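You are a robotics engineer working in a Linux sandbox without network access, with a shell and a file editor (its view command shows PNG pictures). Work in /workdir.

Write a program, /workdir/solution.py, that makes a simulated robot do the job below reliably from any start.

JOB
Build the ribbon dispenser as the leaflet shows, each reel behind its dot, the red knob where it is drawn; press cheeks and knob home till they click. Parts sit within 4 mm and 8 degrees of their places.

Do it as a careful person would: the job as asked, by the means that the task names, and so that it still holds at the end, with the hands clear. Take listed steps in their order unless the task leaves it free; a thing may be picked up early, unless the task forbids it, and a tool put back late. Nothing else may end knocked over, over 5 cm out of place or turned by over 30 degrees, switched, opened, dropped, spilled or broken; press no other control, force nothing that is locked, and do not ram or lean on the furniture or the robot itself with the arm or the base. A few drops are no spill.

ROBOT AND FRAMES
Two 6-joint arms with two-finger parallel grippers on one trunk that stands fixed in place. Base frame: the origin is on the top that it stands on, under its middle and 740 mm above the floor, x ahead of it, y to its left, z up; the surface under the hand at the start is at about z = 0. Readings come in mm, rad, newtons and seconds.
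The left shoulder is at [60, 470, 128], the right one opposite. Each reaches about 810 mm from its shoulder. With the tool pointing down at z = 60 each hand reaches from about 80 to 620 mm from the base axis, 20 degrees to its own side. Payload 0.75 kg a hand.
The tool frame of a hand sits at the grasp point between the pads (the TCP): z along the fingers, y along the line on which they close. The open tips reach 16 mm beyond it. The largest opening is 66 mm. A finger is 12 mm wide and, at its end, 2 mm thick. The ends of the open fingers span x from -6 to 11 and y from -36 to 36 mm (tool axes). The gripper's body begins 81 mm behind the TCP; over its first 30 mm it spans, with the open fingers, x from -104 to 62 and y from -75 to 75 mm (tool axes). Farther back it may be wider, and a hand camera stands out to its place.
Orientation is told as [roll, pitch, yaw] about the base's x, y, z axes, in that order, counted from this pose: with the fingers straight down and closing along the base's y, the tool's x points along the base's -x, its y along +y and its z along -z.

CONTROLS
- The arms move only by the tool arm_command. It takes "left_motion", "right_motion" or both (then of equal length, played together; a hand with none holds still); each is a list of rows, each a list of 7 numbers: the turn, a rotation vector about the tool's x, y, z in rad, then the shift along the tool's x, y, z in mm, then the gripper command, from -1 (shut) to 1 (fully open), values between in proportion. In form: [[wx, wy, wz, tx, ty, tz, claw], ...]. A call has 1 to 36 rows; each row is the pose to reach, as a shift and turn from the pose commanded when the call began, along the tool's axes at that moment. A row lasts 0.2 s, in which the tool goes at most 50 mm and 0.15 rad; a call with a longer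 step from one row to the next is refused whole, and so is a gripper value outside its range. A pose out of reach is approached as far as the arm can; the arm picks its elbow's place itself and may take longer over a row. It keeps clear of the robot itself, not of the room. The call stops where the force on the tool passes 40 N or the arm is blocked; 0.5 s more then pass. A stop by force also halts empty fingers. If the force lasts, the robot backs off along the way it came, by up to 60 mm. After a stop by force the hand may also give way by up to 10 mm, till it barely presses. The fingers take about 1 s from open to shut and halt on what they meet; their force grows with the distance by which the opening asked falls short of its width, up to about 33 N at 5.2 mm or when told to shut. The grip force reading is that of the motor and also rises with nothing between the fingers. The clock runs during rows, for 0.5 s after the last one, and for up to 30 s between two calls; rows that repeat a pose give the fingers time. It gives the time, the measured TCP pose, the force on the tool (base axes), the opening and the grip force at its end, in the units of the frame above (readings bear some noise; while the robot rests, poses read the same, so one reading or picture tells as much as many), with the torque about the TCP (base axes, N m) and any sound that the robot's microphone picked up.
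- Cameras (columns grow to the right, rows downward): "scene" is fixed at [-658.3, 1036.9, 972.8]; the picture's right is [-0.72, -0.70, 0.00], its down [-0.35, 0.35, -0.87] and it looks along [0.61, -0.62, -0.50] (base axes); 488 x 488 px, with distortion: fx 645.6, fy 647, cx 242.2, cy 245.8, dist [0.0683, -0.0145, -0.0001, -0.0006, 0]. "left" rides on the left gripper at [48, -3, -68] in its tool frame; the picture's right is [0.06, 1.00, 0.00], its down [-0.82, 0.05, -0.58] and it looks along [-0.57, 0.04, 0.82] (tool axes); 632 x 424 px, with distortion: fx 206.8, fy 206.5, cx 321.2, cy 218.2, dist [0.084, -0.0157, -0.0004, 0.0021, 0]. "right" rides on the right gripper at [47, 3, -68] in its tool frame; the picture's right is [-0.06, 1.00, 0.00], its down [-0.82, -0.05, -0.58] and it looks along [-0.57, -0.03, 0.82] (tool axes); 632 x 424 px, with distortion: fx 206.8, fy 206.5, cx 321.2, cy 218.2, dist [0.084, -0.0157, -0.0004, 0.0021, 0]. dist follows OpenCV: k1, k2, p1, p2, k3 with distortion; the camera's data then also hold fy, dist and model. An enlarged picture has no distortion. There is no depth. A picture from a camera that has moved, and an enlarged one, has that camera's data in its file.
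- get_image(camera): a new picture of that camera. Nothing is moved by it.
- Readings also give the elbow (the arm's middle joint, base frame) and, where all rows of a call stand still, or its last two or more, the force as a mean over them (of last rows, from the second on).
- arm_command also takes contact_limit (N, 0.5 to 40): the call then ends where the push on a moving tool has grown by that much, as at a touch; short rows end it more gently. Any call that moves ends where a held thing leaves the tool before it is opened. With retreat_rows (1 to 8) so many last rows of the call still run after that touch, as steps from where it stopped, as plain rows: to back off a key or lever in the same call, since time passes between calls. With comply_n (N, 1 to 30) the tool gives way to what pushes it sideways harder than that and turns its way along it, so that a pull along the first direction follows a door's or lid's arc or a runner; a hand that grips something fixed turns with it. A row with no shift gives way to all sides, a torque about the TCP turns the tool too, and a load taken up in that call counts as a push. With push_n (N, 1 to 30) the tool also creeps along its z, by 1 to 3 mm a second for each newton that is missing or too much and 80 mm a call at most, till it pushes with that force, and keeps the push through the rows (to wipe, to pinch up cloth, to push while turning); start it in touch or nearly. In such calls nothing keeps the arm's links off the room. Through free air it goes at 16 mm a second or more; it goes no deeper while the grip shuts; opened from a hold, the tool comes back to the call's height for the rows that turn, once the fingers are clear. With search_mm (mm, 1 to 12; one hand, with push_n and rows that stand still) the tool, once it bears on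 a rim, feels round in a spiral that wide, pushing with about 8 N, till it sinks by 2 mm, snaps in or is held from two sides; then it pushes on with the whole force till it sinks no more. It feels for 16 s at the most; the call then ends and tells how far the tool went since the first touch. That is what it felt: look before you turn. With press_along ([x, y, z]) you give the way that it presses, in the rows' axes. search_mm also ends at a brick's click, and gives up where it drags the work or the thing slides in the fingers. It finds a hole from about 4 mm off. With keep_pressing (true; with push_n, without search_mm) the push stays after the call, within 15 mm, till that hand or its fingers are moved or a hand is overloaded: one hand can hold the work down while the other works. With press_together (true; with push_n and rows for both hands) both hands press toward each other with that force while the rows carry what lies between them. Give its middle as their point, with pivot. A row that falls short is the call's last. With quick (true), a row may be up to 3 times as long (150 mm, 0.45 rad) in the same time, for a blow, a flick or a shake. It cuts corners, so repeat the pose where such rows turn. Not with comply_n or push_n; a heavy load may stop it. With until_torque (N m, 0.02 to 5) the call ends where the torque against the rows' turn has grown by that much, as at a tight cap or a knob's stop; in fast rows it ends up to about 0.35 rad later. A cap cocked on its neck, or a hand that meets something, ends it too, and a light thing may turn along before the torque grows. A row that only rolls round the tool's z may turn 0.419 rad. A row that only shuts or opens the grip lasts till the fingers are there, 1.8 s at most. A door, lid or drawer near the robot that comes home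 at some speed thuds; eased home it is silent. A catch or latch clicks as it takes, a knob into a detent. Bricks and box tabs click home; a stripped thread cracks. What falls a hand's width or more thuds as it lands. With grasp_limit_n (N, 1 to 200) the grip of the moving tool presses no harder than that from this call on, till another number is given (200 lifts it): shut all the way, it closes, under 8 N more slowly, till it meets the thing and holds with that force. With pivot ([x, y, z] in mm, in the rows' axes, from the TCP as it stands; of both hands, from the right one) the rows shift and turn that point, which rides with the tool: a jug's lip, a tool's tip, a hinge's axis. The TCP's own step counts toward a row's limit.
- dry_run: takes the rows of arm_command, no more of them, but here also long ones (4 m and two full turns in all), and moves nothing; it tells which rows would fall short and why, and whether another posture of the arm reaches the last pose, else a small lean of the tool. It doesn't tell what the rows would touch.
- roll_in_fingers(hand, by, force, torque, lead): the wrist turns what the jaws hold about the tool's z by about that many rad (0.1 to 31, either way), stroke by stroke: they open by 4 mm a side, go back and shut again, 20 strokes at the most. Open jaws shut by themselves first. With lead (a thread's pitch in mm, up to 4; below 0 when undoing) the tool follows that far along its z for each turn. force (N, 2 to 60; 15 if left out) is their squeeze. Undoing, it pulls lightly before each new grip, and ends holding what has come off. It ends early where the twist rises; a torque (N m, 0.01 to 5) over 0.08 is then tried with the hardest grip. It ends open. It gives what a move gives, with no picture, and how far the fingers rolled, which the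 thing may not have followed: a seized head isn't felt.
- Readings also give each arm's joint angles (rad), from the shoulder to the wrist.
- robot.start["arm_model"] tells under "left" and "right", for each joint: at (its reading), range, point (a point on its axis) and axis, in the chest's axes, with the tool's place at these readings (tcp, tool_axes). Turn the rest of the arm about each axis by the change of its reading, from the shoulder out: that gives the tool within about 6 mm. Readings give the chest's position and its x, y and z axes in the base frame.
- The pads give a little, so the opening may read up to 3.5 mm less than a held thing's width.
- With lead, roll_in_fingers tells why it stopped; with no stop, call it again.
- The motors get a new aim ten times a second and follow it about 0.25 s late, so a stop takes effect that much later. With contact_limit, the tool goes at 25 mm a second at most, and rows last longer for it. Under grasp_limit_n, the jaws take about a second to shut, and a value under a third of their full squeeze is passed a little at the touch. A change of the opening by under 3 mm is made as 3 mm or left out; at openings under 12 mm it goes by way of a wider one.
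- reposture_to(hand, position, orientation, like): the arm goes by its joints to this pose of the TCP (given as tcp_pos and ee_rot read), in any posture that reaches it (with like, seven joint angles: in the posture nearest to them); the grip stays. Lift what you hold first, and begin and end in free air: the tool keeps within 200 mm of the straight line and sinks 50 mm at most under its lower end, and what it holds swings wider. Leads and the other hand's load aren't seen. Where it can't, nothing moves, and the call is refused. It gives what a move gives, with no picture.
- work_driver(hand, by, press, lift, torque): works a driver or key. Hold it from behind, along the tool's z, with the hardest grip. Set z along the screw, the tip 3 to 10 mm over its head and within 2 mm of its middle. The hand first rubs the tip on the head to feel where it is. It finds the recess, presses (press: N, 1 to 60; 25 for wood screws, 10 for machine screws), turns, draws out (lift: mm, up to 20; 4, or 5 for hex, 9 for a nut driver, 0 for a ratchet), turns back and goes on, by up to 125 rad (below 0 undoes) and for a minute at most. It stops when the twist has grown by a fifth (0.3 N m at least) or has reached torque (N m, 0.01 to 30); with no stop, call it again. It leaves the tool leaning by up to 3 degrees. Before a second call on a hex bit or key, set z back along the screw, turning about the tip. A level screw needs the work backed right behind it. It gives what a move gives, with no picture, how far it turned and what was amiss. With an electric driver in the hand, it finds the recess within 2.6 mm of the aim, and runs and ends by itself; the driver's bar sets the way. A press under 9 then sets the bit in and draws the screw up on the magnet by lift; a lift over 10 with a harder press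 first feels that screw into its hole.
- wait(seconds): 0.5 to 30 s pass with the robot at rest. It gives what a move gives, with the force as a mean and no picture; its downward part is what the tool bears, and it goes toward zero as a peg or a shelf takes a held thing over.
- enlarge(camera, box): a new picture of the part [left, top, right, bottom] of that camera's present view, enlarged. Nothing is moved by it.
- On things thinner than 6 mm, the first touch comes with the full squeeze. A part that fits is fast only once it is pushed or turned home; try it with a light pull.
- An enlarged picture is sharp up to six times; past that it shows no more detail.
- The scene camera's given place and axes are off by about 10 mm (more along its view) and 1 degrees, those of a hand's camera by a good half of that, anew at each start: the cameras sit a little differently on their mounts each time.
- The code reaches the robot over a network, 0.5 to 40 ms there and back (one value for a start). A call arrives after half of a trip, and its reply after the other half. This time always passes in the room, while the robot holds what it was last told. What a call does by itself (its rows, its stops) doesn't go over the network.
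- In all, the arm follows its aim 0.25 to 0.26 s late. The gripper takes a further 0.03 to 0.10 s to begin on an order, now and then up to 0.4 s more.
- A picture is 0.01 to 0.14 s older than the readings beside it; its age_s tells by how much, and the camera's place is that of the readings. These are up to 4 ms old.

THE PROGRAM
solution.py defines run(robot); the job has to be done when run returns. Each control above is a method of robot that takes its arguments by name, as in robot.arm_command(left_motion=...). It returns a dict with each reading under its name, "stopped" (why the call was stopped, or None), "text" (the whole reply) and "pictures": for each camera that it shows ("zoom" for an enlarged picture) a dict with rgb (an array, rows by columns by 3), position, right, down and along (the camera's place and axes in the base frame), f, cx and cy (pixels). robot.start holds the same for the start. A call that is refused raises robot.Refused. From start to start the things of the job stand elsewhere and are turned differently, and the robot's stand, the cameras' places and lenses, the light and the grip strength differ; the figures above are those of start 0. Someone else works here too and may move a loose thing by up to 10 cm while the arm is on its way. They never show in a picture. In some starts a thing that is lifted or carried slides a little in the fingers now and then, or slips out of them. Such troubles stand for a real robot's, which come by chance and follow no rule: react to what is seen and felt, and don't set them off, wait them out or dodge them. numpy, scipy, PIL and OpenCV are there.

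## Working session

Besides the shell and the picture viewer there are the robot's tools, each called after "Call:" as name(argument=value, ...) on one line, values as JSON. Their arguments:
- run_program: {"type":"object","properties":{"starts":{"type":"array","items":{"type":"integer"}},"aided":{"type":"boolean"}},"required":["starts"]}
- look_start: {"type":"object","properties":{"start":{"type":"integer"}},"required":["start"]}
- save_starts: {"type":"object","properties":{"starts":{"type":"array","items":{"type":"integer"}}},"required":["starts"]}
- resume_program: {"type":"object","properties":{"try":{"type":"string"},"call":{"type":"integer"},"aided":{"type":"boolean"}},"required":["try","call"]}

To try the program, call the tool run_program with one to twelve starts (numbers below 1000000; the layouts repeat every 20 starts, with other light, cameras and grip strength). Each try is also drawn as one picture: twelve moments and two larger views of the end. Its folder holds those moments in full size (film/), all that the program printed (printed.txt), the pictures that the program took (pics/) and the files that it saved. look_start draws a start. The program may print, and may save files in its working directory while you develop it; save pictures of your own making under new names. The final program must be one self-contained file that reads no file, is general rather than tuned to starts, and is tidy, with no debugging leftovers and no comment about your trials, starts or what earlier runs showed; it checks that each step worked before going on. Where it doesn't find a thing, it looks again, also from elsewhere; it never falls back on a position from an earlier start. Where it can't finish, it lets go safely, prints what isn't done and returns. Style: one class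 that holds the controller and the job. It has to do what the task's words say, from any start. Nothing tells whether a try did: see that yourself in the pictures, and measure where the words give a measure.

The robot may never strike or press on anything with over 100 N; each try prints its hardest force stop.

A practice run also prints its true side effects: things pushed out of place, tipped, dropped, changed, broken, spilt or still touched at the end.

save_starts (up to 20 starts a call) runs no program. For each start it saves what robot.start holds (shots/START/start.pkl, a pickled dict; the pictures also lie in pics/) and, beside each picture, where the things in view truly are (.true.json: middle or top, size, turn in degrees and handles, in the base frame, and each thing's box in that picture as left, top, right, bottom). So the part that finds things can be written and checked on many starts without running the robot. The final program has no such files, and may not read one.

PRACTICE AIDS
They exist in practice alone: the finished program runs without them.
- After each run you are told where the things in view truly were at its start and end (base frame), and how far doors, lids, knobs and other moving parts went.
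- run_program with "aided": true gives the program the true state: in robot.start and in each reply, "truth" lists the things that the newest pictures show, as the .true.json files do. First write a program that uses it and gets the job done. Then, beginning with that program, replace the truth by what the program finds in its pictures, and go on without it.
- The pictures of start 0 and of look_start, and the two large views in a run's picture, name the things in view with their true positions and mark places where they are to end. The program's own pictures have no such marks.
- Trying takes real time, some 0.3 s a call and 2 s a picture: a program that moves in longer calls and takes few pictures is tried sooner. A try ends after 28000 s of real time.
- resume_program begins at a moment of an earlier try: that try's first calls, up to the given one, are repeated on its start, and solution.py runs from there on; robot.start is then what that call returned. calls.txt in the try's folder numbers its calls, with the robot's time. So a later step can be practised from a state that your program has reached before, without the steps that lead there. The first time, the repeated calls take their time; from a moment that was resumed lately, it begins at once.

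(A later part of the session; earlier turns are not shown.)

```bash
cd /workdir/dev && wc -l geom.py kin.py fit.py shapes.py find.py grips.py ctl.py job.py devtail.py e5.py; cat mk.sh jam.sh; cat ctl.py
```

```text
    86 geom.py
    99 kin.py
   320 fit.py
    86 shapes.py
   230 find.py
    62 grips.py
   477 ctl.py
   688 job.py
    85 devtail.py
     7 e5.py
  2140 total
#!/bin/bash
# mk.sh [statefile] : dev build
cd /workdir/dev
if [ -n "$1" ]; then sed "s#j=Dispenser(_Rob(robot))#j=resumed(robot,'/workdir/runs/$1')#" e5.py > e5r.py; python3 build.py geom kin fit shapes find grips ctl job devtail e5r $2
else python3 build.py geom kin fit shapes find grips ctl job devtail e5; fi
python3 -m pyflakes ../solution.py 2>/dev/null | grep -v 'imported but\|redefinition' | head; python3 -c "import ast;ast.parse(open('../solution.py').read())"
#!/bin/bash
# jam.sh state y z from
cat > e14.py <<F
#<<
_h=Dispenser.holding
def _hh(self,arm,T):
    if arm.held.part is self.rod and (self.rod.seat-T)[0,3]<$4:
        T=frame(T[:3,3],turn(np.cross(EX,[0,$2,$3])/ROD_LENGTH)@T[:3,:3])
    return _h(self,arm,T)
Dispenser.holding=_hh
def _stop(self,part): raise RuntimeError('end')
Dispenser.fit_knob=_stop
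F
./mk.sh $1 e14
from grips import *
#<<
# ---------------------------------------------------------------- the robot and the job

SIGHT = unit([-0.14, 0, 1])                               # the clearest line of sight, in tool axes
HAND_POINTS = np.array([(x, y, z) for x in (-35, 15, 62) for y in range(-75, 76, 25) for z in (-81, -111)]
                       + [(x, y, z) for x, z in ((-104, -100), (-104, -150), (-70, -90), (58, -62), (38, -62))
                          for y in (-25, 0, 25)], float)
STIFFNESS = np.array([100.0, 280, 280, 60, 80, 20])       # of the joints, N m / rad
CARRY_HEIGHT, OPEN, TURNING_X = 140.0, 66.0, 212.0
MOST_SETBACKS = 6


class Setback(Exception):
    """A step did not go as it should."""


def new_part(name, form, tint, seat):
    """A part: its seat on the base, its pose T while it lies loose and known, where to look for it
    first, whether it has been taken, is on its seat and has yet to click, and the grips that failed on it."""
    return Record(name=name, form=form, tint=tint, seat=seat, T=None, taken=False, placed=False, failed=[],
                  near=np.array([420.0, -210 if form is REEL else 130, 0]), unclicked=form is CHEEK or form is KNOB)


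def on_axle(x):
    return frame((x, MIDLINE, SLOT_FLOOR + HOLE_HEIGHT), turn(EY * 90 * DEG))


def read_pose(reply, name):
    return frame(reply[name + '_tcp_pos'], tool_axes(*reply[name + '_ee_rot'][::-1]))


class Dispenser:
    """Drives both arms and builds the ribbon dispenser."""

    def __init__(self, robot):
        self.robot = robot
        start = robot.start
        chest = frame(start['chest position'], np.array(start['chest axes']).T)
        self.arms = []
        for name, side in (('left', 1), ('right', -1)):
            chain, read = arm_chain(start['arm_model'][name], chest), read_pose(start, name)
            mount = inv(read) @ camera_pose(start['pictures'][name])
            self.arms.append(Record(name=name, side=side, chain=chain, true=chain, errors=np.zeros(18), aim=read,
                                    bias=np.zeros(6), adrift=False, opening=OPEN, mount=mount, lens=mount, held=None,
                                    wide=make_view(start['pictures'][name], None)))
        self.left, self.right = self.arms
        self.sightings, self.rests, self.surveys, self.clicks = [], [], 0, 0
        self.base = self.station = None
        self.limits = []
        self.cheeks = [new_part(end + ' cheek', CHEEK, 'brown', frame((x, MIDLINE, SLOT_FLOOR)))
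                       for end, x in (('pink', -SLOT_X), ('purple', SLOT_X))]
        self.reels = [new_part(colour + ' reel', REEL, colour, on_axle(x)) for colour, x in zip(COLOURS, POCKET_X)]
        self.rod = new_part('rod', ROD, 'beech', on_axle(-SLOT_X - 5))
        self.knob = new_part('knob', KNOB, 'red', on_axle(SLOT_X + 6))
        self.parts = self.cheeks + self.reels + [self.rod, self.knob]
        self.note(start)

    # ------------------------------------------------------------ moving

    def note(self, reply):
        for arm in self.arms:
            angles = np.array(reply[arm.name + '_joint angles'])[JOINTS]
            arm.q = joints_for(arm.chain, read_pose(reply, arm.name), angles, bounded=False)[0]
            arm.width = reply[arm.name + '_width']
            arm.force = np.array(reply[arm.name + '_ft_force'], float)
        heard = reply['text'].partition('heard')[2].partition('\n')[0]
        self.clicks += 'snap' in heard or 'click' in heard
        for cheek in self.cheeks:
            cheek.unclicked |= 'pop' in heard
        self.reply = reply

    def hand(self, arm):
        return forward(arm.true, arm.q)[0]

    def play(self, *courses, **options):
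        """Plays (arm, joint aims) courses of equal length. Returns whether they ran to their end."""
        for first in range(0, len(courses[0][1]), 36):
            motions = {}
            for arm, course in courses:
                back, rows = inv(arm.aim), []
                for q in course[first:first + 36]:
                    arm.aim = forward(arm.chain, q)[0]
                    step = back @ arm.aim
                    rows.append([*turn_of(step).tolist(), *step[:3, 3].tolist(), arm.opening / 33 - 1])
                motions[arm.name + '_motion'] = rows
            try:
                self.note(self.robot.arm_command(**motions, **options))
                stopped = self.reply['stopped'] or 'out of reach' in self.reply['text']
            except self.robot.Refused:
                stopped = True
            if stopped or 'push_n' in options:
                for arm, _ in courses:
                    arm.aim, arm.goal, arm.adrift = read_pose(self.reply, arm.name), np.zeros(6), True
            if 'left the tool' in (self.reply['stopped'] or ''):
                raise Setback('a part has slipped from the fingers')
            if stopped:
                return False
        return True

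    def follow(self, arm, path, rest=2, **options):
        """Leads the arm along joint angles, aiming past each by most of the joints' friction."""
        self.reset_aim(arm)
        reach = np.linalg.norm((forward(arm.true, path[-1])[0][:3, 3] - arm.true.points[0])[:2])
        friction = np.array([3.0, 0.02 * reach, 5.0, 0.5, 0.0, 3.5]) / 1000
        course, sense, turned = [], np.zeros(6), arm.q.copy()
        for q in path:
            moved = np.abs(q - turned) > 8e-4
            sense, turned = np.where(moved, np.sign(q - turned), sense), np.where(moved, q, turned)
            course.append(q + arm.bias + friction * sense)
        arm.goal = path[-1]
        return self.play((arm, self.spaced(arm, course + [course[-1]] * rest + [path[-1] + arm.bias])), **options)

    def spaced(self, arm, course):
        """The course, with aims put in where a step would be too long for a row."""
        aims, here = [self.aimed(arm)], arm.aim
        for q in course:
            last, here = here, forward(arm.chain, q)[0]
            step = twist_between(last, here)
            count = 1 + int(max(np.linalg.norm(step[:3]) / 0.135, np.linalg.norm(step[3:]) / 45))
            aims += list(np.linspace(aims[-1], q, count + 1)[1:])
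        return aims[1:]

    def aimed(self, arm):
        return joints_for(arm.chain, arm.aim, arm.q, bounded=False)[0]

    def path(self, arm, q0, q1, step):
        """Joint angles that take the tool along a straight line, step mm a row, easing in and out."""
        a, b = forward(arm.true, q0)[0], forward(arm.true, q1)[0]
        length = max(np.linalg.norm(b[:3, 3] - a[:3, 3]), 330 * np.abs(q1 - q0).max(),
                     330 * np.linalg.norm(twist_between(a, b)[:3]))
        count = int(np.ceil(1.3 * length / step + 0.01))
        t = np.arange(1, count + 1) / count
        path = []
        for share in 0.55 * t + 0.45 * t * t * (3 - 2 * t):
            q = q0 + share * (q1 - q0)
            T = frame(a[:3, 3] + share * (b[:3, 3] - a[:3, 3]), forward(arm.true, q)[0][:3, :3])
            path.append(joints_for(arm.true, T, q)[0])
        return path[:-1] + [q1]

    def move(self, arm, *poses, step=20.0, **options):
        """Moves the tool straight to each pose in turn, in the posture that it has."""
        path = [arm.q]
        for T in poses:
            path += self.path(arm, path[-1], joints_for(arm.true, T, path[-1])[0], step)
        return self.follow(arm, path[1:], **options)

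    def travel(self, arm, T, height=CARRY_HEIGHT):
        """Moves the tool up, across and down to a pose."""
        here, goal = self.hand(arm), posture_for(arm.true, T)[0]
        stops = [goal]
        if np.linalg.norm((T - here)[:2, 3]) > 30 or np.abs(goal - arm.q).max() > 0.4:
            stops = [self.raised(arm, arm.q, height), self.raised(arm, goal, height), goal]
        path = [arm.q]
        for q in stops:
            if np.abs(q - path[-1]).max() > 1e-3 or q is goal:
                path += self.path(arm, path[-1], q, 28.0)
        if not self.follow(arm, path[1:]):
            raise Setback('the %s arm was stopped on its way' % arm.name)

    def raised(self, arm, q, height):
        """Joint angles with the tool lifted to a height, and drawn in as far as that needs."""
        T = forward(arm.true, q)[0]
        if T[2, 3] >= height:
            return q
        inward = unit((arm.true.points[0] - T[:3, 3]) * [1, 1, 0])
        for back in range(0, 90, 10):
            lifted, miss = joints_for(arm.true, shifted(T, (height - T[2, 3]) * EZ + back * inward), q)
            if miss < 1:
                break
        return lifted

    def settle(self, arm, T, within=1.2, tries=6):
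        """Corrects the aim till the readings put the tool at a pose. Returns the miss that is left."""
        goal, bias = joints_for(arm.true, T, arm.q)[0], arm.bias
        for _ in range(tries):
            if np.abs(arm.goal - goal).max() < 1e-3:
                arm.bias = np.clip(arm.bias + 0.6 * np.clip(goal - arm.q, -0.015, 0.015), -0.04, 0.04)
            if self.miss(arm, T) < within:
                break
            self.follow(arm, self.path(arm, arm.q, goal, 10.0))
        if self.miss(arm, T) > 5:
            arm.bias = bias
        return self.miss(arm, T)

    def creep(self, arm, T):
        """Moves the tool to a pose nearby, and corrects the next aim by what it has missed."""
        went = self.move(arm, T, step=6)
        if went:
            arm.bias = np.clip(arm.bias + 0.55 * np.clip(arm.goal - arm.q, -0.008, 0.008), -0.05, 0.05)
        return went

    def miss(self, arm, T):
        return float(np.linalg.norm(twist_between(self.hand(arm), T) * [60, 60, 60, 1, 1, 1]))

    def still(self, arm, rows):
        return arm, [self.aimed(arm)] * rows

    def open_to(self, arm, opening, **options):
        arm.opening = float(opening)
        self.play(self.still(arm, 2), **options)

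    def along(self, arm, way):
        """A true direction, as the arm's own controls count it in its tool's axes."""
        ahead = joints_for(arm.true, shifted(self.hand(arm), 5 * way), arm.q, bounded=False)[0]
        return unit((inv(forward(arm.chain, arm.q)[0]) @ forward(arm.chain, ahead)[0])[:3, 3]).tolist()

    def retreat(self, arm, shift):
        """Shifts the aim straight, from wherever it is."""
        length = np.linalg.norm(shift)
        way, count = np.array(self.along(arm, unit(shift))), int(length / 8) + 1
        rows = [[0, 0, 0, *(way * length * min(1, (i + 1) / count)).tolist(), arm.opening / 33 - 1] for i in range(count + 1)]
        self.note(self.robot.arm_command(**{arm.name + '_motion': rows}))
        arm.aim, arm.goal, arm.adrift = read_pose(self.reply, arm.name), np.zeros(6), True

    def reset_aim(self, arm):
        """Makes the commanded pose known again, if a call has shifted it."""
        if arm.adrift:
            aim = forward(arm.chain, arm.q + arm.bias)[0]
            angles = Rotation.from_matrix(aim[:3, :3] @ tool_axes()).as_euler('xyz')
            try:
                self.note(self.robot.reposture_to(hand=arm.name, position=aim[:3, 3].tolist(), orientation=angles.tolist(),
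                                                  like=list(self.reply[arm.name + '_joint angles'])))
            except self.robot.Refused:
                return
            arm.aim, arm.adrift = aim, False

    def give(self, arm, force):
        """How far (mm) the tool gives way to a force."""
        J = forward(arm.true, arm.q)[1][3:]
        return J @ (J.T @ force / 1000 / STIFFNESS)

    def lean(self, *pushes):
        """For each (arm, pose, force) the aim goes to the pose and on by what makes that force."""
        courses = []
        for arm, T, force in pushes:
            goal = joints_for(arm.true, T, arm.q)[0]
            torque = forward(arm.true, goal)[1][3:].T @ force / 1000
            first = self.aimed(arm)
            last = goal + arm.bias + torque / STIFFNESS
            courses.append((arm, [first + share * (last - first) for share in (0.25, 0.5, 0.75, 1, 1, 1)]))
            arm.goal = np.zeros(6)
        return self.play(*courses)

    def room(self, arm, q):
        """How far (mm) the arm is from meeting the robot's own body."""
        T = forward(arm.chain, q)[0]
        wrist = apply(T, -200 * EZ)
        forearm = wrist + 150 * unit((arm.chain.points[0] - wrist) * [1, 1, 0])
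        return min(np.hypot(*apply(T, HAND_POINTS)[:, :2].T).min() - 85, np.hypot(*wrist[:2]) - 178,
                   np.hypot(*forearm[:2]) - 150, np.hypot(wrist[0], wrist[2] - 128) - 178)

    def strain(self, arm, T, floor=12.0):
        """How awkward a tool pose is for an arm: 0 if easy, infinite if it is not to be had."""
        q, miss = posture_for(arm.true, T)
        room = self.room(arm, q)
        if miss > 0.5 or room < 0 or apply(T, HAND_POINTS)[:, 2].min() < floor:
            return np.inf
        return (max(0.0, 1.0 - q[2]) * 3 + max(0.0, 0.6 - abs(q[4])) * 4 + max(0.0, q[4] - 1.6) * 4
                + max(0.0, abs(q[5]) - 2.5) * 3 + max(0.0, 25 - room) / 15)

    def park(self, arm):
        T = frame((230, arm.side * 400, 210), tool_axes(0, -10 * DEG))
        if np.linalg.norm((T - self.hand(arm))[:3, 3]) > 40:
            self.travel(arm, T)

    def other(self, arm):
        return self.right if arm is self.left else self.left

    # ------------------------------------------------------------ seeing

    def look(self, arm, points=None, margin=12.0):
        """A picture from the hand's camera, enlarged to the given points and a margin (mm) round them."""
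        if points is None:
            picture = self.robot.get_image(camera=arm.name)['pictures'][arm.name]
        else:
            wide = arm.wide
            wide.camera = body(None, self.hand(arm) @ arm.lens)
            around = np.reshape(points, (-1, 1, 3)) + margin * np.vstack([np.eye(3), -np.eye(3)])
            uv = np.clip(project(wide, around.reshape(-1, 3)), 0, wide.size)
            half = wide.size / 2 * np.clip((np.ptp(uv, axis=0) / wide.size).max(), 1 / 6, 0.98)
            middle = np.clip((uv.min(0) + uv.max(0)) / 2, half, wide.size - half)
            box = np.r_[middle - half, middle + half].tolist()
            picture = self.robot.enlarge(camera=arm.name, box=box)['pictures']['zoom']
        arm.q = joints_for(arm.chain, camera_pose(picture) @ inv(arm.mount), arm.q, bounded=False)[0]
        hand = body(None, self.hand(arm))
        view = make_view(picture, body(None, arm.lens, parent=hand))
        view.arm, view.q, view.hand, view.fingers = arm, arm.q, hand, fingers(FINGER, arm.width, hand)
        return view

    def viewpoint(self, arm, target, distance, axes):
        """The tool pose with these axes from which the camera sees a point well."""
        return frame(np.asarray(target, float) - axes @ (arm.lens[:3, 3] + distance * SIGHT), axes)

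    def outward(self, arm, target, swing=0.0, pitch=0.0, roll=0.0):
        """Tool axes that face from the arm's shoulder to a point, swung, pitched and rolled (degrees)."""
        yaw = heading(np.asarray(target) - arm.true.points[0])
        return turn(EZ * yaw) @ turn(EY * -pitch * DEG + EX * roll * DEG) @ tool_axes(swing * DEG)

    def locate_lens(self, arm):
        """Finds where the camera truly sits on the hand, from the open fingers in its picture."""
        for _ in range(2):
            view = self.look(arm, apply(self.hand(arm), [(0, y, z) for y in (-40, 40) for z in (20, -15)]), 8)
            view.camera = body(None, np.eye(4), 0.6 * DEG, (6, 6, 12), parent=body(None, arm.mount))
            pair = fingers(FINGER_OUTLINE, arm.width, None)
            search(view, pair, view.camera, grid(None, None, None, (15, 1.5), (15, 1.5), (40, 2.5)))
            fit([view], pair, blurs=(2, 1, 0.5, 0.25))
            if min(finger.match for finger in pair) < 0.7:
                return False
            arm.lens = world(view.camera)
            if min(finger.seen for finger in pair) > 54:
                break
        return True

    def views_of_base(self, arm):
        return sum(s.arm is arm for s in self.sightings)

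    def base_points(self):
        return apply(self.base, [(x, y, DECK) for x in (-120, 120) for y in (-48, 48)])

    def fitted(self, base, but=None):
        return [body(part.form, base @ part.seat) for part in self.parts if part.placed and part is not but]

    def in_hands(self):
        return [body(arm.held.part.form, self.hand(arm) @ arm.held.T) for arm in self.arms if arm.held]

    def sight_base(self, arm, wide=False, held=False):
        """Looks for the base from where the arm is. Unless the hand holds it, the sighting also teaches
        the arm's errors."""
        count = self.views_of_base(arm)
        slack = (5.0, 3.0, 2.0)[count] * DEG if count < 3 else 0.6 * DEG
        view = self.look(arm, None if wide or self.base is None else self.base_points(), 10 + 500 * slack)
        for guess in [self.base] * (count >= 3) + base_guesses(view)[:3]:
            hiding = view.fingers + self.fitted(guess) + self.in_hands()
            base = track_base(view, guess, hiding) if guess is self.base else fit_base(view, guess, hiding, slack)
            if base.match > 0.66 and base.seen > 150 or guess is self.base and base.match > 0.75 and base.seen > 50:
                break
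        else:
            return False
        if held:
            self.base = base.T
            return True
        if not self.rests or self.rests[-1] is None:
            self.rests[-1:] = [level(base.T)]
        elif apart(base.T, self.rests[-1]) > 3 + 600 * slack:
            self.rests.append(level(base.T))
        relative = inv(view.hand.T) @ base.T
        weight = np.linalg.inv(base.cov + np.diag(np.r_[[0.1 * DEG] * 3, [0.4] * 3] ** 2))
        self.sightings.append(Record(arm=arm, q=view.q, relative=relative, weight=weight,
                                     rest=len(self.rests) - 1, tried=False))
        calibrate(self.arms, self.sightings, self.rests)
        self.base = forward(arm.true, view.q)[0] @ relative
        return True

    def base_touched(self):
        if self.rests[-1] is not None:
            self.rests.append(None)

    def find_base(self, arm=None):
        """Finds the base: where it was, and else all over the table."""
        if self.base is not None:
            arm = arm or min(self.arms, key=lambda a: np.linalg.norm((self.hand(a) - self.base)[:2, 3]))
            if np.linalg.norm((self.hand(arm) - self.base)[:2, 3]) < 150 and self.sight_base(arm):
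                return arm
            self.park(self.other(arm))
            for pitch, swing in ((10, 0), (25, 40), (25, -40), (40, 0)):
                T = self.viewpoint(arm, self.base[:3, 3], 290, self.outward(arm, self.base[:3, 3], swing, pitch))
                if self.strain(arm, T) < np.inf:
                    self.travel(arm, T)
                    if self.sight_base(arm) or self.sight_base(arm, wide=True):
                        return arm
        for x, y, swing in ((250, 60, 0), (250, 220, 0), (300, 60, 50), (220, 100, -50), (380, 200, 0)):
            for arm in self.arms[::-1]:
                target = (x, arm.side * y, 0)
                T = self.viewpoint(arm, target, 350, self.outward(arm, target, swing * arm.side, 15))
                if self.strain(arm, T) < np.inf and not arm.held:
                    self.park(self.other(arm))
                    self.travel(arm, T)
                    if self.sight_base(arm, wide=True):
                        return arm
        raise Setback('the base is not to be seen')

    def learn_arm(self, arm, wanted=6):
        """Looks at the base from several sides, to learn how far the arm is from its readings."""
        self.park(self.other(arm))
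        for distance, swing, pitch, roll in ((270, 0, 15, 0), (250, 60, 15, 15), (220, 90, 0, -15), (250, -60, 15, -15),
                                             (220, -90, 5, 15), (230, 0, 38, 0), (280, 30, 30, 20), (280, -30, 30, -20),
                                             (300, 70, 35, 0), (300, -70, 35, 0), (330, 0, 45, 0)):
            if self.views_of_base(arm) >= wanted:
                break
            middle = self.base[:3, 3] + DECK * EZ
            T = self.viewpoint(arm, middle, distance, self.outward(arm, middle, swing, pitch, roll))
            if self.strain(arm, T) < np.inf:
                self.travel(arm, T)
                if not self.sight_base(arm):
                    self.sight_base(arm, wide=True)

    def get_ready(self):
        for arm in sorted(self.arms, key=lambda a: -a.side * self.hand(a)[1, 3]):
            self.park(arm)
        for arm in self.arms:
            for yaw, x in ((0, 300), (-50, 260), (40, 300), (-90, 240)):
                self.travel(arm, frame((x, arm.side * 330, 190), tool_axes(arm.side * yaw * DEG)))
                if self.locate_lens(arm):
                    break
        self.learn_arm(self.find_base())
        self.learn_arm(self.right)

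    # ------------------------------------------------------------ the base

    def off_station(self):
        return apart(self.base, self.station)

    def shift_base(self):
        """Brings the base to the station. It is too heavy for a hand to carry, so it stays on the table."""
        for _ in range(6):
            self.find_base()
            if self.off_station() < 15:
                return
            yaw, y = heading(self.base[:3, 0]), np.clip(self.base[1, 3], -40, 0)
            here, plans = level(self.base), []
            ends = [self.station, flat(TURNING_X, y, 0, heading(self.station[:3, 0])), flat(TURNING_X + 10, y, 0, yaw)]
            for arm in self.arms:
                for hold in base_grips(self.reels[0].placed):
                    first = self.strain(arm, here @ hold.T)
                    plans += [(hold.cost + 3 * i + max(first, self.strain(arm, end @ hold.T)), arm, hold, end)
                              for i, end in enumerate(ends) if first < np.inf and apart(end, here) > 15]
            cost, arm, hold, end = min(plans + [(np.inf,) * 4], key=lambda plan: plan[0])
            if cost == np.inf:
                raise Setback('the base is out of reach')
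            self.learn_arm(arm)
            if self.grip_base(arm, hold):
                self.slide_base(arm, hold, end)
            self.open_to(arm, OPEN)
            self.move(arm, self.hover(arm, self.hand(arm), 70))
        raise Setback('the base could not be put in its place')

    def grip_base(self, arm, hold):
        """Takes the base by its rails. Returns whether it has stayed where it was and is in the fingers."""
        arm.opening, before = OPEN, self.base
        self.travel(arm, self.hover(arm, self.base @ hold.T, 70))
        for height in (45, 14, 14):
            if not self.sight_base(arm) or apart(self.base, before) > 20:
                return False
            self.settle(arm, self.hover(arm, self.base @ hold.T, height), 1.2 if height < 20 else 5.0, 3)
        self.move(arm, self.base @ hold.T, step=8)
        self.settle(arm, self.base @ hold.T, 1.0, 3)
        self.base_touched()
        self.open_to(arm, 0)
        return -4 < arm.width - hold.width < 2.5

    def slide_base(self, arm, hold, end):
        """Slides the base to a pose, turning it where there is room. It trails the hand, which goes on by
        what the camera shows to be missing."""
        here, aim = level(self.base), end
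        stops = [posture_for(arm.true, end @ hold.T)[0]]
        if abs(wrap(heading(end[:3, 0]) - heading(here[:3, 0]))) > 20 * DEG:
            stops[:0] = [joints_for(arm.true, shifted(T, (TURNING_X - T[0, 3]) * EX) @ hold.T, q)[0]
                         for T, q in ((here, arm.q), (end, stops[0]))]
        path = [arm.q]
        for q in stops:
            path += self.path(arm, path[-1], q, 14)
        self.base, went = end, self.follow(arm, path[1:])
        for _ in range(4):
            seen = self.sight_base(arm, wide=True, held=True)
            log('slid', seen, tw(end, self.base), tw(aim @ hold.T, self.hand(arm)), arm.width, arm.force, self.reply[arm.name + '_moment'])
            if not went or not seen or not 5 < apart(end, self.base) < 90:
                break
            aim = nudged(aim, 0.9 * twist_between(level(self.base), end))
            went = self.move(arm, aim @ hold.T, step=8)
        if seen and apart(self.base @ hold.T, self.hand(arm)) < 90:
            self.move(arm, level(self.base) @ hold.T, step=8)

    def hover(self, arm, T, height):
        """A pose so much above T, drawn in as far as the arm needs."""
        q = self.raised(arm, posture_for(arm.true, T)[0], T[2, 3] + height)
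        return forward(arm.true, q)[0]
```

```bash
cd /workdir/dev && sed -n 1,520p job.py
```

```text
#<<
    # ------------------------------------------------------------ finding the parts

    def surroundings(self, but=None):
        """The base and all parts whose places are known."""
        return ([body(BASE, self.base)] + self.fitted(self.base, but)
                + [body(part.form, part.T) for part in self.parts if part.T is not None and part is not but])

    def spot(self, arm, parts, thorough):
        """Looks for parts from where the arm is."""
        wide = self.look(arm)
        for part in parts:
            known = self.surroundings()
            if part.form is ROD:
                self.spot_rod(arm, wide, known)
                continue
            best = Record(likeness=0.6, T=None)
            for seed in seeds(wide, part, [thing for thing in known if thing.form is CHEEK], self.base, thorough):
                if best.likeness > 0.75 or hidden(seed[None], eye_of(wide), wide.fingers)[0]:
                    continue
                view = self.look(arm, seed, 50)
                for askew in (False, True)[:1 + thorough]:
                    thing = locate(view, part, seed, view.fingers + known, askew)
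                    thing.likeness -= 0.06 * askew
                    log('spot', part.name, askew, round(thing.likeness, 2), thing.seen, ps(thing.T))
                    if all(map(in_work_area, apply(thing.T, part.form.edges[::9, :3]) - 5 * EX)):
                        best = max(best, thing, key=lambda t: t.likeness)
                    if best.likeness > 0.75:
                        break
            part.T = best.T
        for part in parts:
            if part.T is not None and self.on_seat(part, inv(self.base) @ part.T):
                part.T, part.placed = None, True

    def rod_guesses(self, arm, wide, known):
        """Rough fits of the rod, each with the view that it was made in."""
        if self.rod.taken:
            yield locate_threaded_rod(wide, self.base @ self.rod.seat, wide.fingers + known), wide
        for patch in sorted(wood_patches(wide), key=lambda patch: np.linalg.norm(patch.T[:3, 3] - self.rod.near))[:3]:
            view = self.look(arm, patch.rim, 30)
            for guess in locate_rod(view, self.rod, patch, view.fingers + known)[:3]:
                yield guess, view

    def spot_rod(self, arm, wide, known):
        best = Record(likeness=0.55, T=None)
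        for guess, view in self.rod_guesses(arm, wide, known):
            near = self.look(arm, apply(guess.T, [(0, 0, -10), (0, 0, 30)]), 25)
            search(near, [guess], guess, grid(None, None, None, (12, 1), (12, 1), None), near.fingers + known, 1.0)
            thing = refine([near, view], self.rod, guess.T, near.fingers + known, 1.5 * DEG, 4.0)
            log('spot rod', round(thing.likeness, 2), ps(thing.T))
            best = max(best, thing, key=lambda t: t.likeness)
            if best.likeness > 0.8:
                break
        self.rod.T = best.T

    def survey(self, parts, enough=1):
        """Looks for parts from one lookout after another, the nearest to where they should be first, till
        enough of them are found."""
        near, taken = parts[0].near, any(part.taken for part in parts)
        spots = [(arm, np.array([x, arm.side * y, 10.0])) for arm in self.arms
                 for x, y in ((430, 210 - 80 * (arm is self.left)), (300, 60), (400, 40), (280, 250), (400, 380),
                              (170, 180), (250, 450))]
        lookouts = [(arm, target, 0) for arm, target in sorted(spots, key=lambda spot: np.linalg.norm((spot[1] - near)[:2]))]
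        if taken:
            arms = sorted(self.arms, key=lambda arm: -arm.side * near[1])
            lookouts[:0] = [(arm, near * [1, 1, 0], swing) for swing in (0, 70, -70) for arm in arms][self.surveys % 3:][:3]
        for count, (arm, target, swing) in enumerate(lookouts):
            missing = [part for part in parts if part.T is None and not part.placed]
            if len(parts) - len(missing) >= enough:
                return
            for axes in (tool_axes(swing * DEG, -15 * DEG), self.outward(arm, target, swing, 25), self.outward(arm, target, swing)):
                T = self.viewpoint(arm, target, 320, axes)
                if self.strain(arm, T) < np.inf and not arm.held:
                    self.park(self.other(arm))
                    arm.opening = OPEN
                    self.travel(arm, T)
                    self.surveys += 1
                    self.spot(arm, missing, taken or count > 1)
                    break

    def resight(self, arm, part):
        """Looks again at a loose part, which has to be about where it was."""
        view = self.look(arm, apply(part.T, part.form.edges[::5, :3]), 16)
        others, best = view.fingers + self.surroundings(part), Record(merit=0.6, T=None)
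        for twists in (grid(None, None, None, (8, 1), (8, 1), None),
                       grid(None, None, (9 * DEG, 3 * DEG), (13.5, 1.5), (13.5, 1.5), (9, 3))):
            thing = body(part.form, part.T)
            search(view, [thing], thing, twists, others, 1.0)
            thing = refine([view], part, thing.T, others, np.array([1.5, 1.5, 3]) * DEG, (4, 4, 3), (1.2, 0.7, 0.35))
            log('resight', round(thing.merit, 2), tw(part.T, thing.T))
            best = max(best, thing, key=lambda t: t.merit)
            if best.merit > 0.8:
                break
        part.near, part.T = part.T[:3, 3], best.T
        if part.T is None:
            raise Setback('the %s is not where it was' % part.name)

    # ------------------------------------------------------------ planning

    def access(self, arm, part, T, hold, others):
        """The easiest way to have the hand at a hold of a part that is at T: its cost, and the
        part's pose as that hold counts it."""
        outline = np.vstack([finger_points(min(hold.width + 8, OPEN)), HAND_POINTS])
        bottom = apply(T, part.form.edges[:, :3])[:, 2].min()
        bounds = self.limits + [body(SPAN, self.base)] * self.reels[0].placed
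        best = Record(cost=np.inf)
        for likeness in likenesses(part.form):
            tool = T @ likeness @ hold.T
            if tool[2, 2] > -0.4:
                continue
            points = apply(tool, outline)
            if points[:, 2].min() < bottom or (points[:, 0] - 0.33 * points[:, 2]).max() > LEAFLET_X:
                continue
            room = min(clearance(points, others), clearance(points[-len(HAND_POINTS):], bounds))
            if room > 1:
                cost = (self.strain(arm, tool) + 2 * (1 + tool[2, 2]) + max(0.0, 4 - room) / 2
                        + 0.3 * max(0.0, tool[0, 0])
                        + 2 * sum(np.linalg.norm(twist_between(tool, old) * [40, 40, 40, 1, 1, 1]) < 12 for old in part.failed))
                if cost < best.cost:
                    cost += 2 * (self.strain(arm, self.backed(tool, 45)) == np.inf)
                    best = min(best, Record(cost=cost, T=T @ likeness), key=lambda way: way.cost)
        return best

    def stops(self, part, others):
        """Poses in which a part may be put down, on the free table round the base."""
        y = self.station[1, 3]
        for place in ((322, -40), (322, 40), (240, y + 185), (240, y - 185), (150, y + 140), (150, y - 140)):
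            for stance, yaws in stances(part.form)[:2]:
                for yaw in yaws[::3]:
                    T = flat(*place, 0, yaw) @ frame(apply(stance, part.form.middle) * [-1, -1, 0]) @ stance
                    if clearance(apply(T, part.form.edges[:, :3]), others + self.limits) > 8:
                        yield T

    def route(self, part):
        """The best arm and hold to bring a part to its seat, or else to a stop on the way there."""
        self.survey([part])
        if part.T is None:
            raise Setback('the %s is not to be seen lying loose' % part.name)
        others = self.surroundings(part)

        def open_ways(T, ways):
            found = [Record(arm=w.arm, hold=w.hold, start=w.end, end=self.access(w.arm, part, T, w.hold, others),
                            cost=w.cost) for w in ways]
            for way in found:
                way.cost += way.end.cost
            return sorted([way for way in found if way.cost < np.inf], key=lambda way: way.cost)

        ways = [Record(arm=arm, hold=hold, end=None, cost=hold.cost) for arm in self.arms for hold in grips(part.form)]
        takes, seat = open_ways(part.T, ways), self.base @ part.seat
        plans = [Record(final=True, **vars(way)) for way in open_ways(seat, takes)[:1]]
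        if takes and not (plans and plans[0].cost < 7):
            fits = open_ways(seat, ways)
            for stop in self.stops(part, others):
                for way in open_ways(stop, takes)[:1]:
                    way.cost += 3 + min([onward.cost for onward in open_ways(stop, fits)] + [30])
                    plans.append(Record(final=False, **vars(way)))
        if not plans:
            part.near, part.T = part.T[:3, 3], None
            raise Setback('the %s is out of reach' % part.name)
        return min(plans, key=lambda plan: plan.cost)

    # ------------------------------------------------------------ taking and holding

    def backed(self, T, distance):
        return T @ frame((0, 0, -distance))

    def widest(self, part, hold):
        """The opening, with as much to spare as there is room for, at which the fingers go round a part."""
        for spare in (18, 14, 10, 6):
            opening = min(hold.width + spare, OPEN)
            if clearance(apply(part.T @ hold.T, finger_points(opening)), self.surroundings(part)) > min(2, spare / 2 - 3):
                return opening
        raise Setback('there is no room for the fingers beside the %s' % part.name)

    def take(self, part, plan, lift=25.0):
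        """Takes a part and lifts it clear."""
        arm, hold, part.T = plan.arm, plan.hold, plan.start.T
        part.failed.append(part.T @ hold.T)
        self.park(self.other(arm))
        arm.opening = OPEN
        self.travel(arm, self.backed(part.T @ hold.T, 75))
        self.resight(arm, part)
        arm.opening = self.widest(part, hold)
        self.move(arm, self.backed(part.T @ hold.T, 40))
        if self.settle(arm, self.backed(part.T @ hold.T, 40), 1.5, 3) > 10:
            raise Setback('the hand does not get to the %s' % part.name)
        self.resight(arm, part)
        part.taken, tool = True, part.T @ hold.T
        if not self.move(arm, self.backed(tool, 32), tool, step=10) or self.settle(arm, tool, 1.0, 3) > 5:
            raise Setback('the fingers do not get round the %s' % part.name)
        slide = twist_between(inv(hold.T), inv(self.hand(arm)) @ part.T) * [0, 1, 0, 1, 0, 1]
        self.open_to(arm, 0)
        arm.held, part.T = Record(part=part, hold=hold, T=nudged(inv(hold.T), slide), setbacks=0), None
        self.check_grip(arm)
        if lift:
            self.move(arm, shifted(self.hand(arm), lift * EZ), step=10)
        self.check_held(arm)
        part.failed.pop()

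    def gripping(self, arm):
        return -4.5 < arm.width - arm.held.hold.width < 2.5

    def check_grip(self, arm):
        if not self.gripping(arm):
            raise Setback('the %s is not in the fingers' % arm.held.part.name)

    def check_held(self, arm):
        """Sees how the part sits in the fingers."""
        self.check_grip(arm)
        part = arm.held.part
        view = self.look(arm, apply(self.hand(arm) @ arm.held.T, part.form.edges[::5, :3]), 12)
        others = view.fingers + self.surroundings(part)
        spread = (np.array([1, 2, 1]) * DEG, (2, 1, 2), (1.0, 0.5, 0.25), view.hand)
        thing = refine([view], part, arm.held.T, others, *spread)
        if thing.merit < 0.8:
            pad = body(None, np.eye(4), parent=body(None, frame(PAD_X * EX), parent=view.hand))
            slid = body(part.form, frame(-PAD_X * EX) @ arm.held.T, parent=pad)
            search(view, [slid], pad, grid(None, (21 * DEG, 1.5 * DEG), None, (10, 1), None, (12, 1)), others, 1.0)
            slid = refine([view], part, inv(view.hand.T) @ world(slid), others, *spread)
            thing = slid if slid.merit > thing.merit + 0.12 else thing
        log('held', part.name, round(thing.merit, 2), tw(arm.held.T, thing.T))
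        if thing.merit > 0.55:
            arm.held.T = thing.T
        if np.linalg.norm(turn_of(arm.held.T @ arm.held.hold.T)) > 8 * DEG:
            arm.held.hold = Record(T=inv(arm.held.T), width=arm.held.hold.width)

    def let_go(self, arm, room=8.0):
        """Opens the fingers by so much and backs off. Returns where the part was left."""
        T = self.hand(arm) @ arm.held.T
        self.open_to(arm, min(arm.held.hold.width + room, OPEN))
        arm.held = None
        self.back_off(arm)
        return T

    def back_off(self, arm, distance=60.0):
        if arm.adrift:
            self.retreat(arm, -distance * self.hand(arm)[:3, 2])
        else:
            self.move(arm, self.backed(self.hand(arm), distance))

    def set_down(self, arm, T):
        part = arm.held.part
        self.travel(arm, shifted(T @ inv(arm.held.T), 25 * EZ))
        self.check_held(arm)
        tool = T @ inv(arm.held.T)
        self.settle(arm, shifted(tool, 10 * EZ), 1.5, 4)
        self.move(arm, shifted(tool, -1.0 * EZ), step=4)
        self.let_go(arm, 16)
        part.T = T

    def holding(self, arm, T):
        """The tool's pose with its part at T in the base's frame."""
        return self.base @ T @ inv(arm.held.T)

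    def held_at(self, arm):
        """The held part's pose in the base's frame."""
        return inv(self.base) @ self.hand(arm) @ arm.held.T

    def bring(self, arm, T, within=1.0):
        """Brings the held part to a pose in the base's frame, by a fresh look at both."""
        self.move(arm, self.holding(arm, T), step=12)
        self.check_held(arm)
        self.sight_base(arm)
        self.settle(arm, self.holding(arm, T), within)

    def put_aside(self, arm):
        """Puts down what the hand holds, if anything."""
        if not arm.held:
            return
        part, hold = arm.held.part, arm.held.hold
        others = self.surroundings(part)
        end = min([self.access(arm, part, shifted(T, 3 * EZ), hold, others) for T in self.stops(part, others)]
                  + [Record(cost=np.inf)], key=lambda way: way.cost)
        if end.cost < np.inf:
            self.set_down(arm, end.T)
        else:
            self.travel(arm, frame((240, self.station[1, 3] + 190 * arm.side, 90), self.hand(arm)[:3, :3]))
            T = self.hand(arm) @ arm.held.T
            points = np.vstack([apply(T, part.form.edges[:, :3]), apply(self.hand(arm), finger_points(OPEN))])
            self.move(arm, shifted(self.hand(arm), (3 - points[:, 2].min()) * EZ), step=8)
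            part.near = self.let_go(arm, 20)[:3, 3]

    def fetch(self, part, offset):
        """Takes a part and carries it near its seat. Returns the arm and the seat as its hold counts it."""
        for _ in range(4):
            arm = next((arm for arm in self.arms if arm.held and arm.held.part is part), None)
            if arm:
                end = self.access(arm, part, self.base @ part.seat, arm.held.hold, self.surroundings(part))
                if end.cost < np.inf:
                    seat, before = inv(self.base) @ end.T, self.base
                    self.travel(arm, self.holding(arm, shifted(seat, offset)))
                    in_sight = self.sight_base(arm)
                    if not in_sight:
                        self.find_base(arm)
                    if apart(before, self.base) > 20:
                        raise Setback('the base has been moved')
                    if not in_sight:
                        self.travel(arm, self.holding(arm, shifted(seat, offset)))
                    self.check_held(arm)
                    return arm, seat
                self.put_aside(arm)
            plan = self.route(part)
            log('plan', part.name, plan.final, round(plan.cost, 2), plan.arm.name, plan.hold.width, ps(plan.start.T @ plan.hold.T), ps(plan.end.T @ plan.hold.T))
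            self.take(part, plan)
            if not plan.final:
                self.set_down(plan.arm, plan.end.T)
        raise Setback('the %s cannot be brought to its place' % part.name)

    def on_seat(self, part, T):
        """Whether a pose in the base's frame is the part's seat; a cheek stands higher till it has clicked."""
        shift = (T - part.seat)[:3, 3] - (3 * EZ if part.form is CHEEK and part.unclicked else 0)
        reach = np.array([3.5, 3.5, 6 if part.form is CHEEK and part.unclicked else 3.5])
        lean = min(np.linalg.norm(turn_of(T @ likeness @ inv(part.seat))) for likeness in likenesses(part.form))
        return np.linalg.norm(shift / reach) < 1 and lean < 8 * DEG

    def seated(self, view, part):
        """Whether a view shows the part on its seat."""
        others, base = view.fingers + self.surroundings(part), body(None, self.base)
        for raised in (0, 5) if part.form is CHEEK and part.unclicked else (0,):
            thing = refine([view], part, shifted(part.seat, raised * EZ), others, parent=base)
            log('seat', part.name, round(thing.likeness, 2), round(thing.merit, 2), tw(part.seat, thing.T))
            if thing.merit > 0.62 and self.on_seat(part, thing.T):
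                return True
        return False

    def confirm(self, arm, part):
        self.sight_base(arm)
        if not self.seated(self.look(arm, apply(self.base @ part.seat, part.form.edges[::5, :3]), 14), part):
            raise Setback('the %s is not seen on its seat' % part.name)

    def inspect(self):
        """Looks over the parts on the base. Those that are not on their seats are to be fitted again."""
        doubtful = [part for part in self.parts if part.placed]
        for swing, pitch in ((0, 25), (40, 15), (-40, 15)):
            for arm in self.arms:
                if not doubtful or arm.held:
                    continue
                seats = apply(self.base, [(part.seat[0, 3], MIDLINE, 40) for part in doubtful])
                target = (2 * min(seats, key=lambda seat: np.linalg.norm(seat - arm.true.points[0])) + seats.mean(0)) / 3
                T = self.viewpoint(arm, target, 260, self.outward(arm, target, swing, pitch))
                if self.strain(arm, T) < np.inf:
                    self.park(self.other(arm))
                    self.travel(arm, T)
                    if not self.sight_base(arm) and not self.sight_base(arm, wide=True):
                        raise Setback('the base is not where it was')
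                    view = self.look(arm, apply(self.base, [(x, y, 40) for x in (-125, 125) for y in (-25, 30)]), 20)
                    doubtful = [part for part in doubtful if not self.seated(view, part)]
        for part in doubtful:
            part.placed, part.near = False, apply(self.base @ part.seat, part.form.middle)

    # ------------------------------------------------------------ cheeks and reels

    def feel_in(self, arm, seat, spiral):
        """Presses the held part down till it finds its opening. Returns whether it is well inside."""
        self.base_touched()
        self.play(self.still(arm, 3), push_n=8, press_along=self.along(arm, -unit(self.give(arm, EZ))), search_mm=spiral)
        self.check_held(arm)
        self.sight_base(arm)
        miss = twist_between(seat, self.held_at(arm))
        log('felt', tw(seat, self.held_at(arm)), arm.force)
        depth = 9.0 if arm.held.part.form is CHEEK else 5.0
        return miss[5] < depth and np.hypot(*miss[3:5]) < 5 and abs(miss[1]) < 8 * DEG

    def fit_cheek(self, part):
        loose = [cheek for cheek in self.cheeks if not cheek.placed]
        if not any(arm.held for arm in self.arms):
            self.survey(loose)
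            for cheek, T in zip(loose, sorted([c.T for c in loose], key=lambda T: np.inf if T is None else -T[1, 3])):
                cheek.T = T
        clicks = self.clicks
        for spiral in (3, 3, 4, 5):
            arm, seat = self.fetch(part, 50 * EZ)
            self.bring(arm, shifted(seat, (DECK - SLOT_FLOOR + 2) * EZ))
            if self.feel_in(arm, seat, spiral) or self.clicks > clicks:
                break
            self.retreat(arm, 35 * EZ)
            self.check_held(arm)
        else:
            raise Setback('the %s does not go into its slot' % part.name)
        self.let_go(arm, 30)
        part.placed, part.unclicked = True, self.clicks == clicks
        self.confirm(arm, part)

    def press_cheek(self, part):
        ways = [(arm, self.base @ part.seat @ frame((0, 0, 61 + 16), tool_axes(yaw)) @ frame((-PAD_X, 0, 0)))
                for arm in self.arms for yaw in (0, np.pi)]
        arm, home = min(ways, key=lambda way: self.strain(*way) + abs(posture_for(way[0].true, way[1])[0][5]) / 10)
        home = inv(self.base) @ home
        self.park(self.other(arm))
        arm.opening = OPEN
        self.travel(arm, self.base @ shifted(home, 50 * EZ))
        self.confirm(arm, part)
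        arm.opening = 12
        self.move(arm, self.base @ shifted(home, 10 * EZ))
        self.settle(arm, self.base @ shifted(home, 10 * EZ))
        clicks = self.clicks
        self.base_touched()
        self.move(arm, self.base @ shifted(home, 2 * EZ), step=3)
        for force in range(5, 70, 5):
            went = self.lean((arm, self.base @ shifted(home, 2 * EZ), -force * EZ))
            miss = twist_between(home, inv(self.base) @ self.hand(arm))
            log('thumb', arm.name, force, tw(home, inv(self.base) @ self.hand(arm)), arm.force)
            part.unclicked = self.clicks == clicks and not (arm.force[2] > 30 and abs(miss[5]) < 1)
            if not part.unclicked or not went or miss[5] < -6 or np.hypot(*miss[3:5]) > 8:
                break
        if arm.adrift:
            self.retreat(arm, 30 * EZ)
        self.move(arm, self.base @ shifted(home, 15 * EZ))
        arm.opening = OPEN
        self.move(arm, self.base @ shifted(home, 50 * EZ))
        self.confirm(arm, part)
        if part.unclicked:
            raise Setback('the %s has not clicked' % part.name)

    def fit_reel(self, part):
        arm, seat = self.fetch(part, 50 * EZ)
        self.bring(arm, shifted(seat, 14 * EZ), 1.5)
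        self.base_touched()
        self.creep(arm, self.holding(arm, shifted(seat, 10 * EZ)))
        self.move(arm, self.holding(arm, shifted(seat, -1.5 * EZ)), step=4)
        log('after', tw(seat, self.held_at(arm)), arm.force)
        if self.held_at(arm)[2, 3] - seat[2, 3] > 4.5:
            for spiral in (3, 4, 5):
                self.retreat(arm, 20 * EZ)
                self.bring(arm, shifted(seat, 10 * EZ))
                if self.feel_in(arm, seat, spiral):
                    break
            else:
                raise Setback('the %s does not go into its pocket' % part.name)
        self.let_go(arm)
        part.placed = True
        self.confirm(arm, part)

    # ------------------------------------------------------------ rod and knob

    def stand_by(self, arm):
        """Puts a hand beside the base, where its camera looks between the reels at the purple end."""
        ways = [self.base @ frame((x, side * 72, 55), tool_axes(side * -90 * DEG, lean * DEG))
                for side in (-1, 1) for x in (55, 80) for lean in (0, 12)]
        arm.opening = OPEN
        self.travel(arm, min(ways, key=lambda T: self.strain(arm, T) + 0.5 * (1 + T[2, 2])))

    def watch(self, arm, guess, first=False):
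        """The base's pose, from a hand that stands by."""
        view = self.look(arm, apply(guess, [(x, y, z) for x in (-10, 125) for y, z in ((-48, 20), (3, 65))]), 0)
        base = body(BASE, np.eye(4), np.array([0.4 * first, 0.4 * first, 1.5]) * DEG, (4, 4, 1.5 * first), body(None, guess))
        things = [base] + [body(part.form, part.seat, parent=base) for part in self.cheeks[1:] + self.reels[2:]]
        search(view, things, base, grid(None, None, None, (18, 1), (4, 1), None), view.fingers, 1.0)
        fit([view], things, view.fingers, (1.5, 0.7, 0.35))
        return world(base)

    def threaded(self, T):
        """How far a rod at T reaches past the outer face of the pink cheek."""
        tip = apply(inv(self.base @ self.rod.seat) @ T, ROD_LENGTH * EZ)
        return tip[2] if np.hypot(*tip[:2]) < 8 and tip[2] < ROD_LENGTH + 5 else -np.inf

    def fit_rod(self, part):
        if not any(arm.held for arm in self.arms):
            self.survey([part])
        if part.T is not None and self.threaded(part.T) > 0:
            plan = self.route(part)
            self.take(part, plan, 0)
            arm, seat = plan.arm, inv(self.base) @ plan.end.T
            self.stand_by(self.other(arm))
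        else:
            arm, seat = self.fetch(part, -(ROD_LENGTH + 22) * EX + 15 * EZ)
            self.stand_by(self.other(arm))
            self.bring(arm, shifted(seat, -(ROD_LENGTH + 16) * EX))
        self.thread(arm, seat)
        self.let_go(arm, 20)
        part.placed = True
        self.confirm(arm, part)

    def thread(self, arm, seat):
        """Feeds the rod in step by step. Where its tip catches, it is drawn back and aimed anew."""
        helper = self.other(arm)
        seen = self.watch(helper, self.base, True)
        self.base_touched()
        out, lag, aim = (seat - self.held_at(arm))[0, 3], 0.0, seat
        asides = [turn(EX * (first + way) * DEG) @ (size * EZ) for size, first in ((4.5, 0), (8, 30))
                  for way in (0, 120, 240, 180, 300, 60)]
        while out > 0:
            out = max(0, out - (2.5 if lag > 3 else 8 if out > ROD_LENGTH - 4 or 12 < out < 46 else 16))
            went = self.creep(arm, self.holding(arm, shifted(aim, -out * EX)))
            log('rod', round(out), tw(shifted(seat, -out * EX), self.held_at(arm)), arm.force)
            before, seen = seen, self.watch(helper, seen)
            moved = inv(before) @ seen
            self.base = self.base @ flat(*moved[:2, 3], 0, heading(moved[:3, 0]))
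            self.check_held(arm)
            lag = (seat - self.held_at(arm))[0, 3] - out
            if out + lag > 12 and (lag > 6 or not went):
                log('JAM', lag, tw(np.eye(4), moved))
                if not asides:
                    raise Setback('the rod does not go through')
                out, lag = out + lag + 7, 0.0
                self.creep(arm, self.holding(arm, shifted(aim, -out * EX)))
                aim = frame(seat[:3, 3], turn(np.cross(EX, asides.pop(0)) / ROD_LENGTH) @ seat[:3, :3])
                self.settle(arm, self.holding(arm, shifted(aim, -out * EX)), 1.0, 4)

    def backing(self, side):
        """The tool's pose, in the base's frame, with the back of its shut fingers flat against the knob
        (side 1) or the head of the rod (side -1)."""
        x = SLOT_X + 6 + KNOB_LENGTH if side > 0 else -SLOT_X - 5 - HEAD_LENGTH
        axes = tool_axes(np.pi * (side > 0), -20 * DEG)
        return frame(np.array([x, MIDLINE, SLOT_FLOOR + HOLE_HEIGHT - 10]) - axes @ [-1.2, 0, 16], axes)

    def hover_at_end(self, arm, side):
        """Brings a hand over an end of the rod, and checks the part there."""
        arm.opening = OPEN
        self.travel(arm, self.base @ shifted(self.backing(side), [20 * side, 0, 40]))
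        self.confirm(arm, self.knob if side > 0 else self.rod)
        arm.opening = 0

    def touch_end(self, arm, side):
        """Lays the shut fingers against an end of the rod."""
        T = self.base @ shifted(self.backing(side), 9 * side * EX)
        self.move(arm, T)
        self.settle(arm, T)
        self.move(arm, self.base @ shifted(self.backing(side), 2 * (side > 0) * EX), step=3)
```

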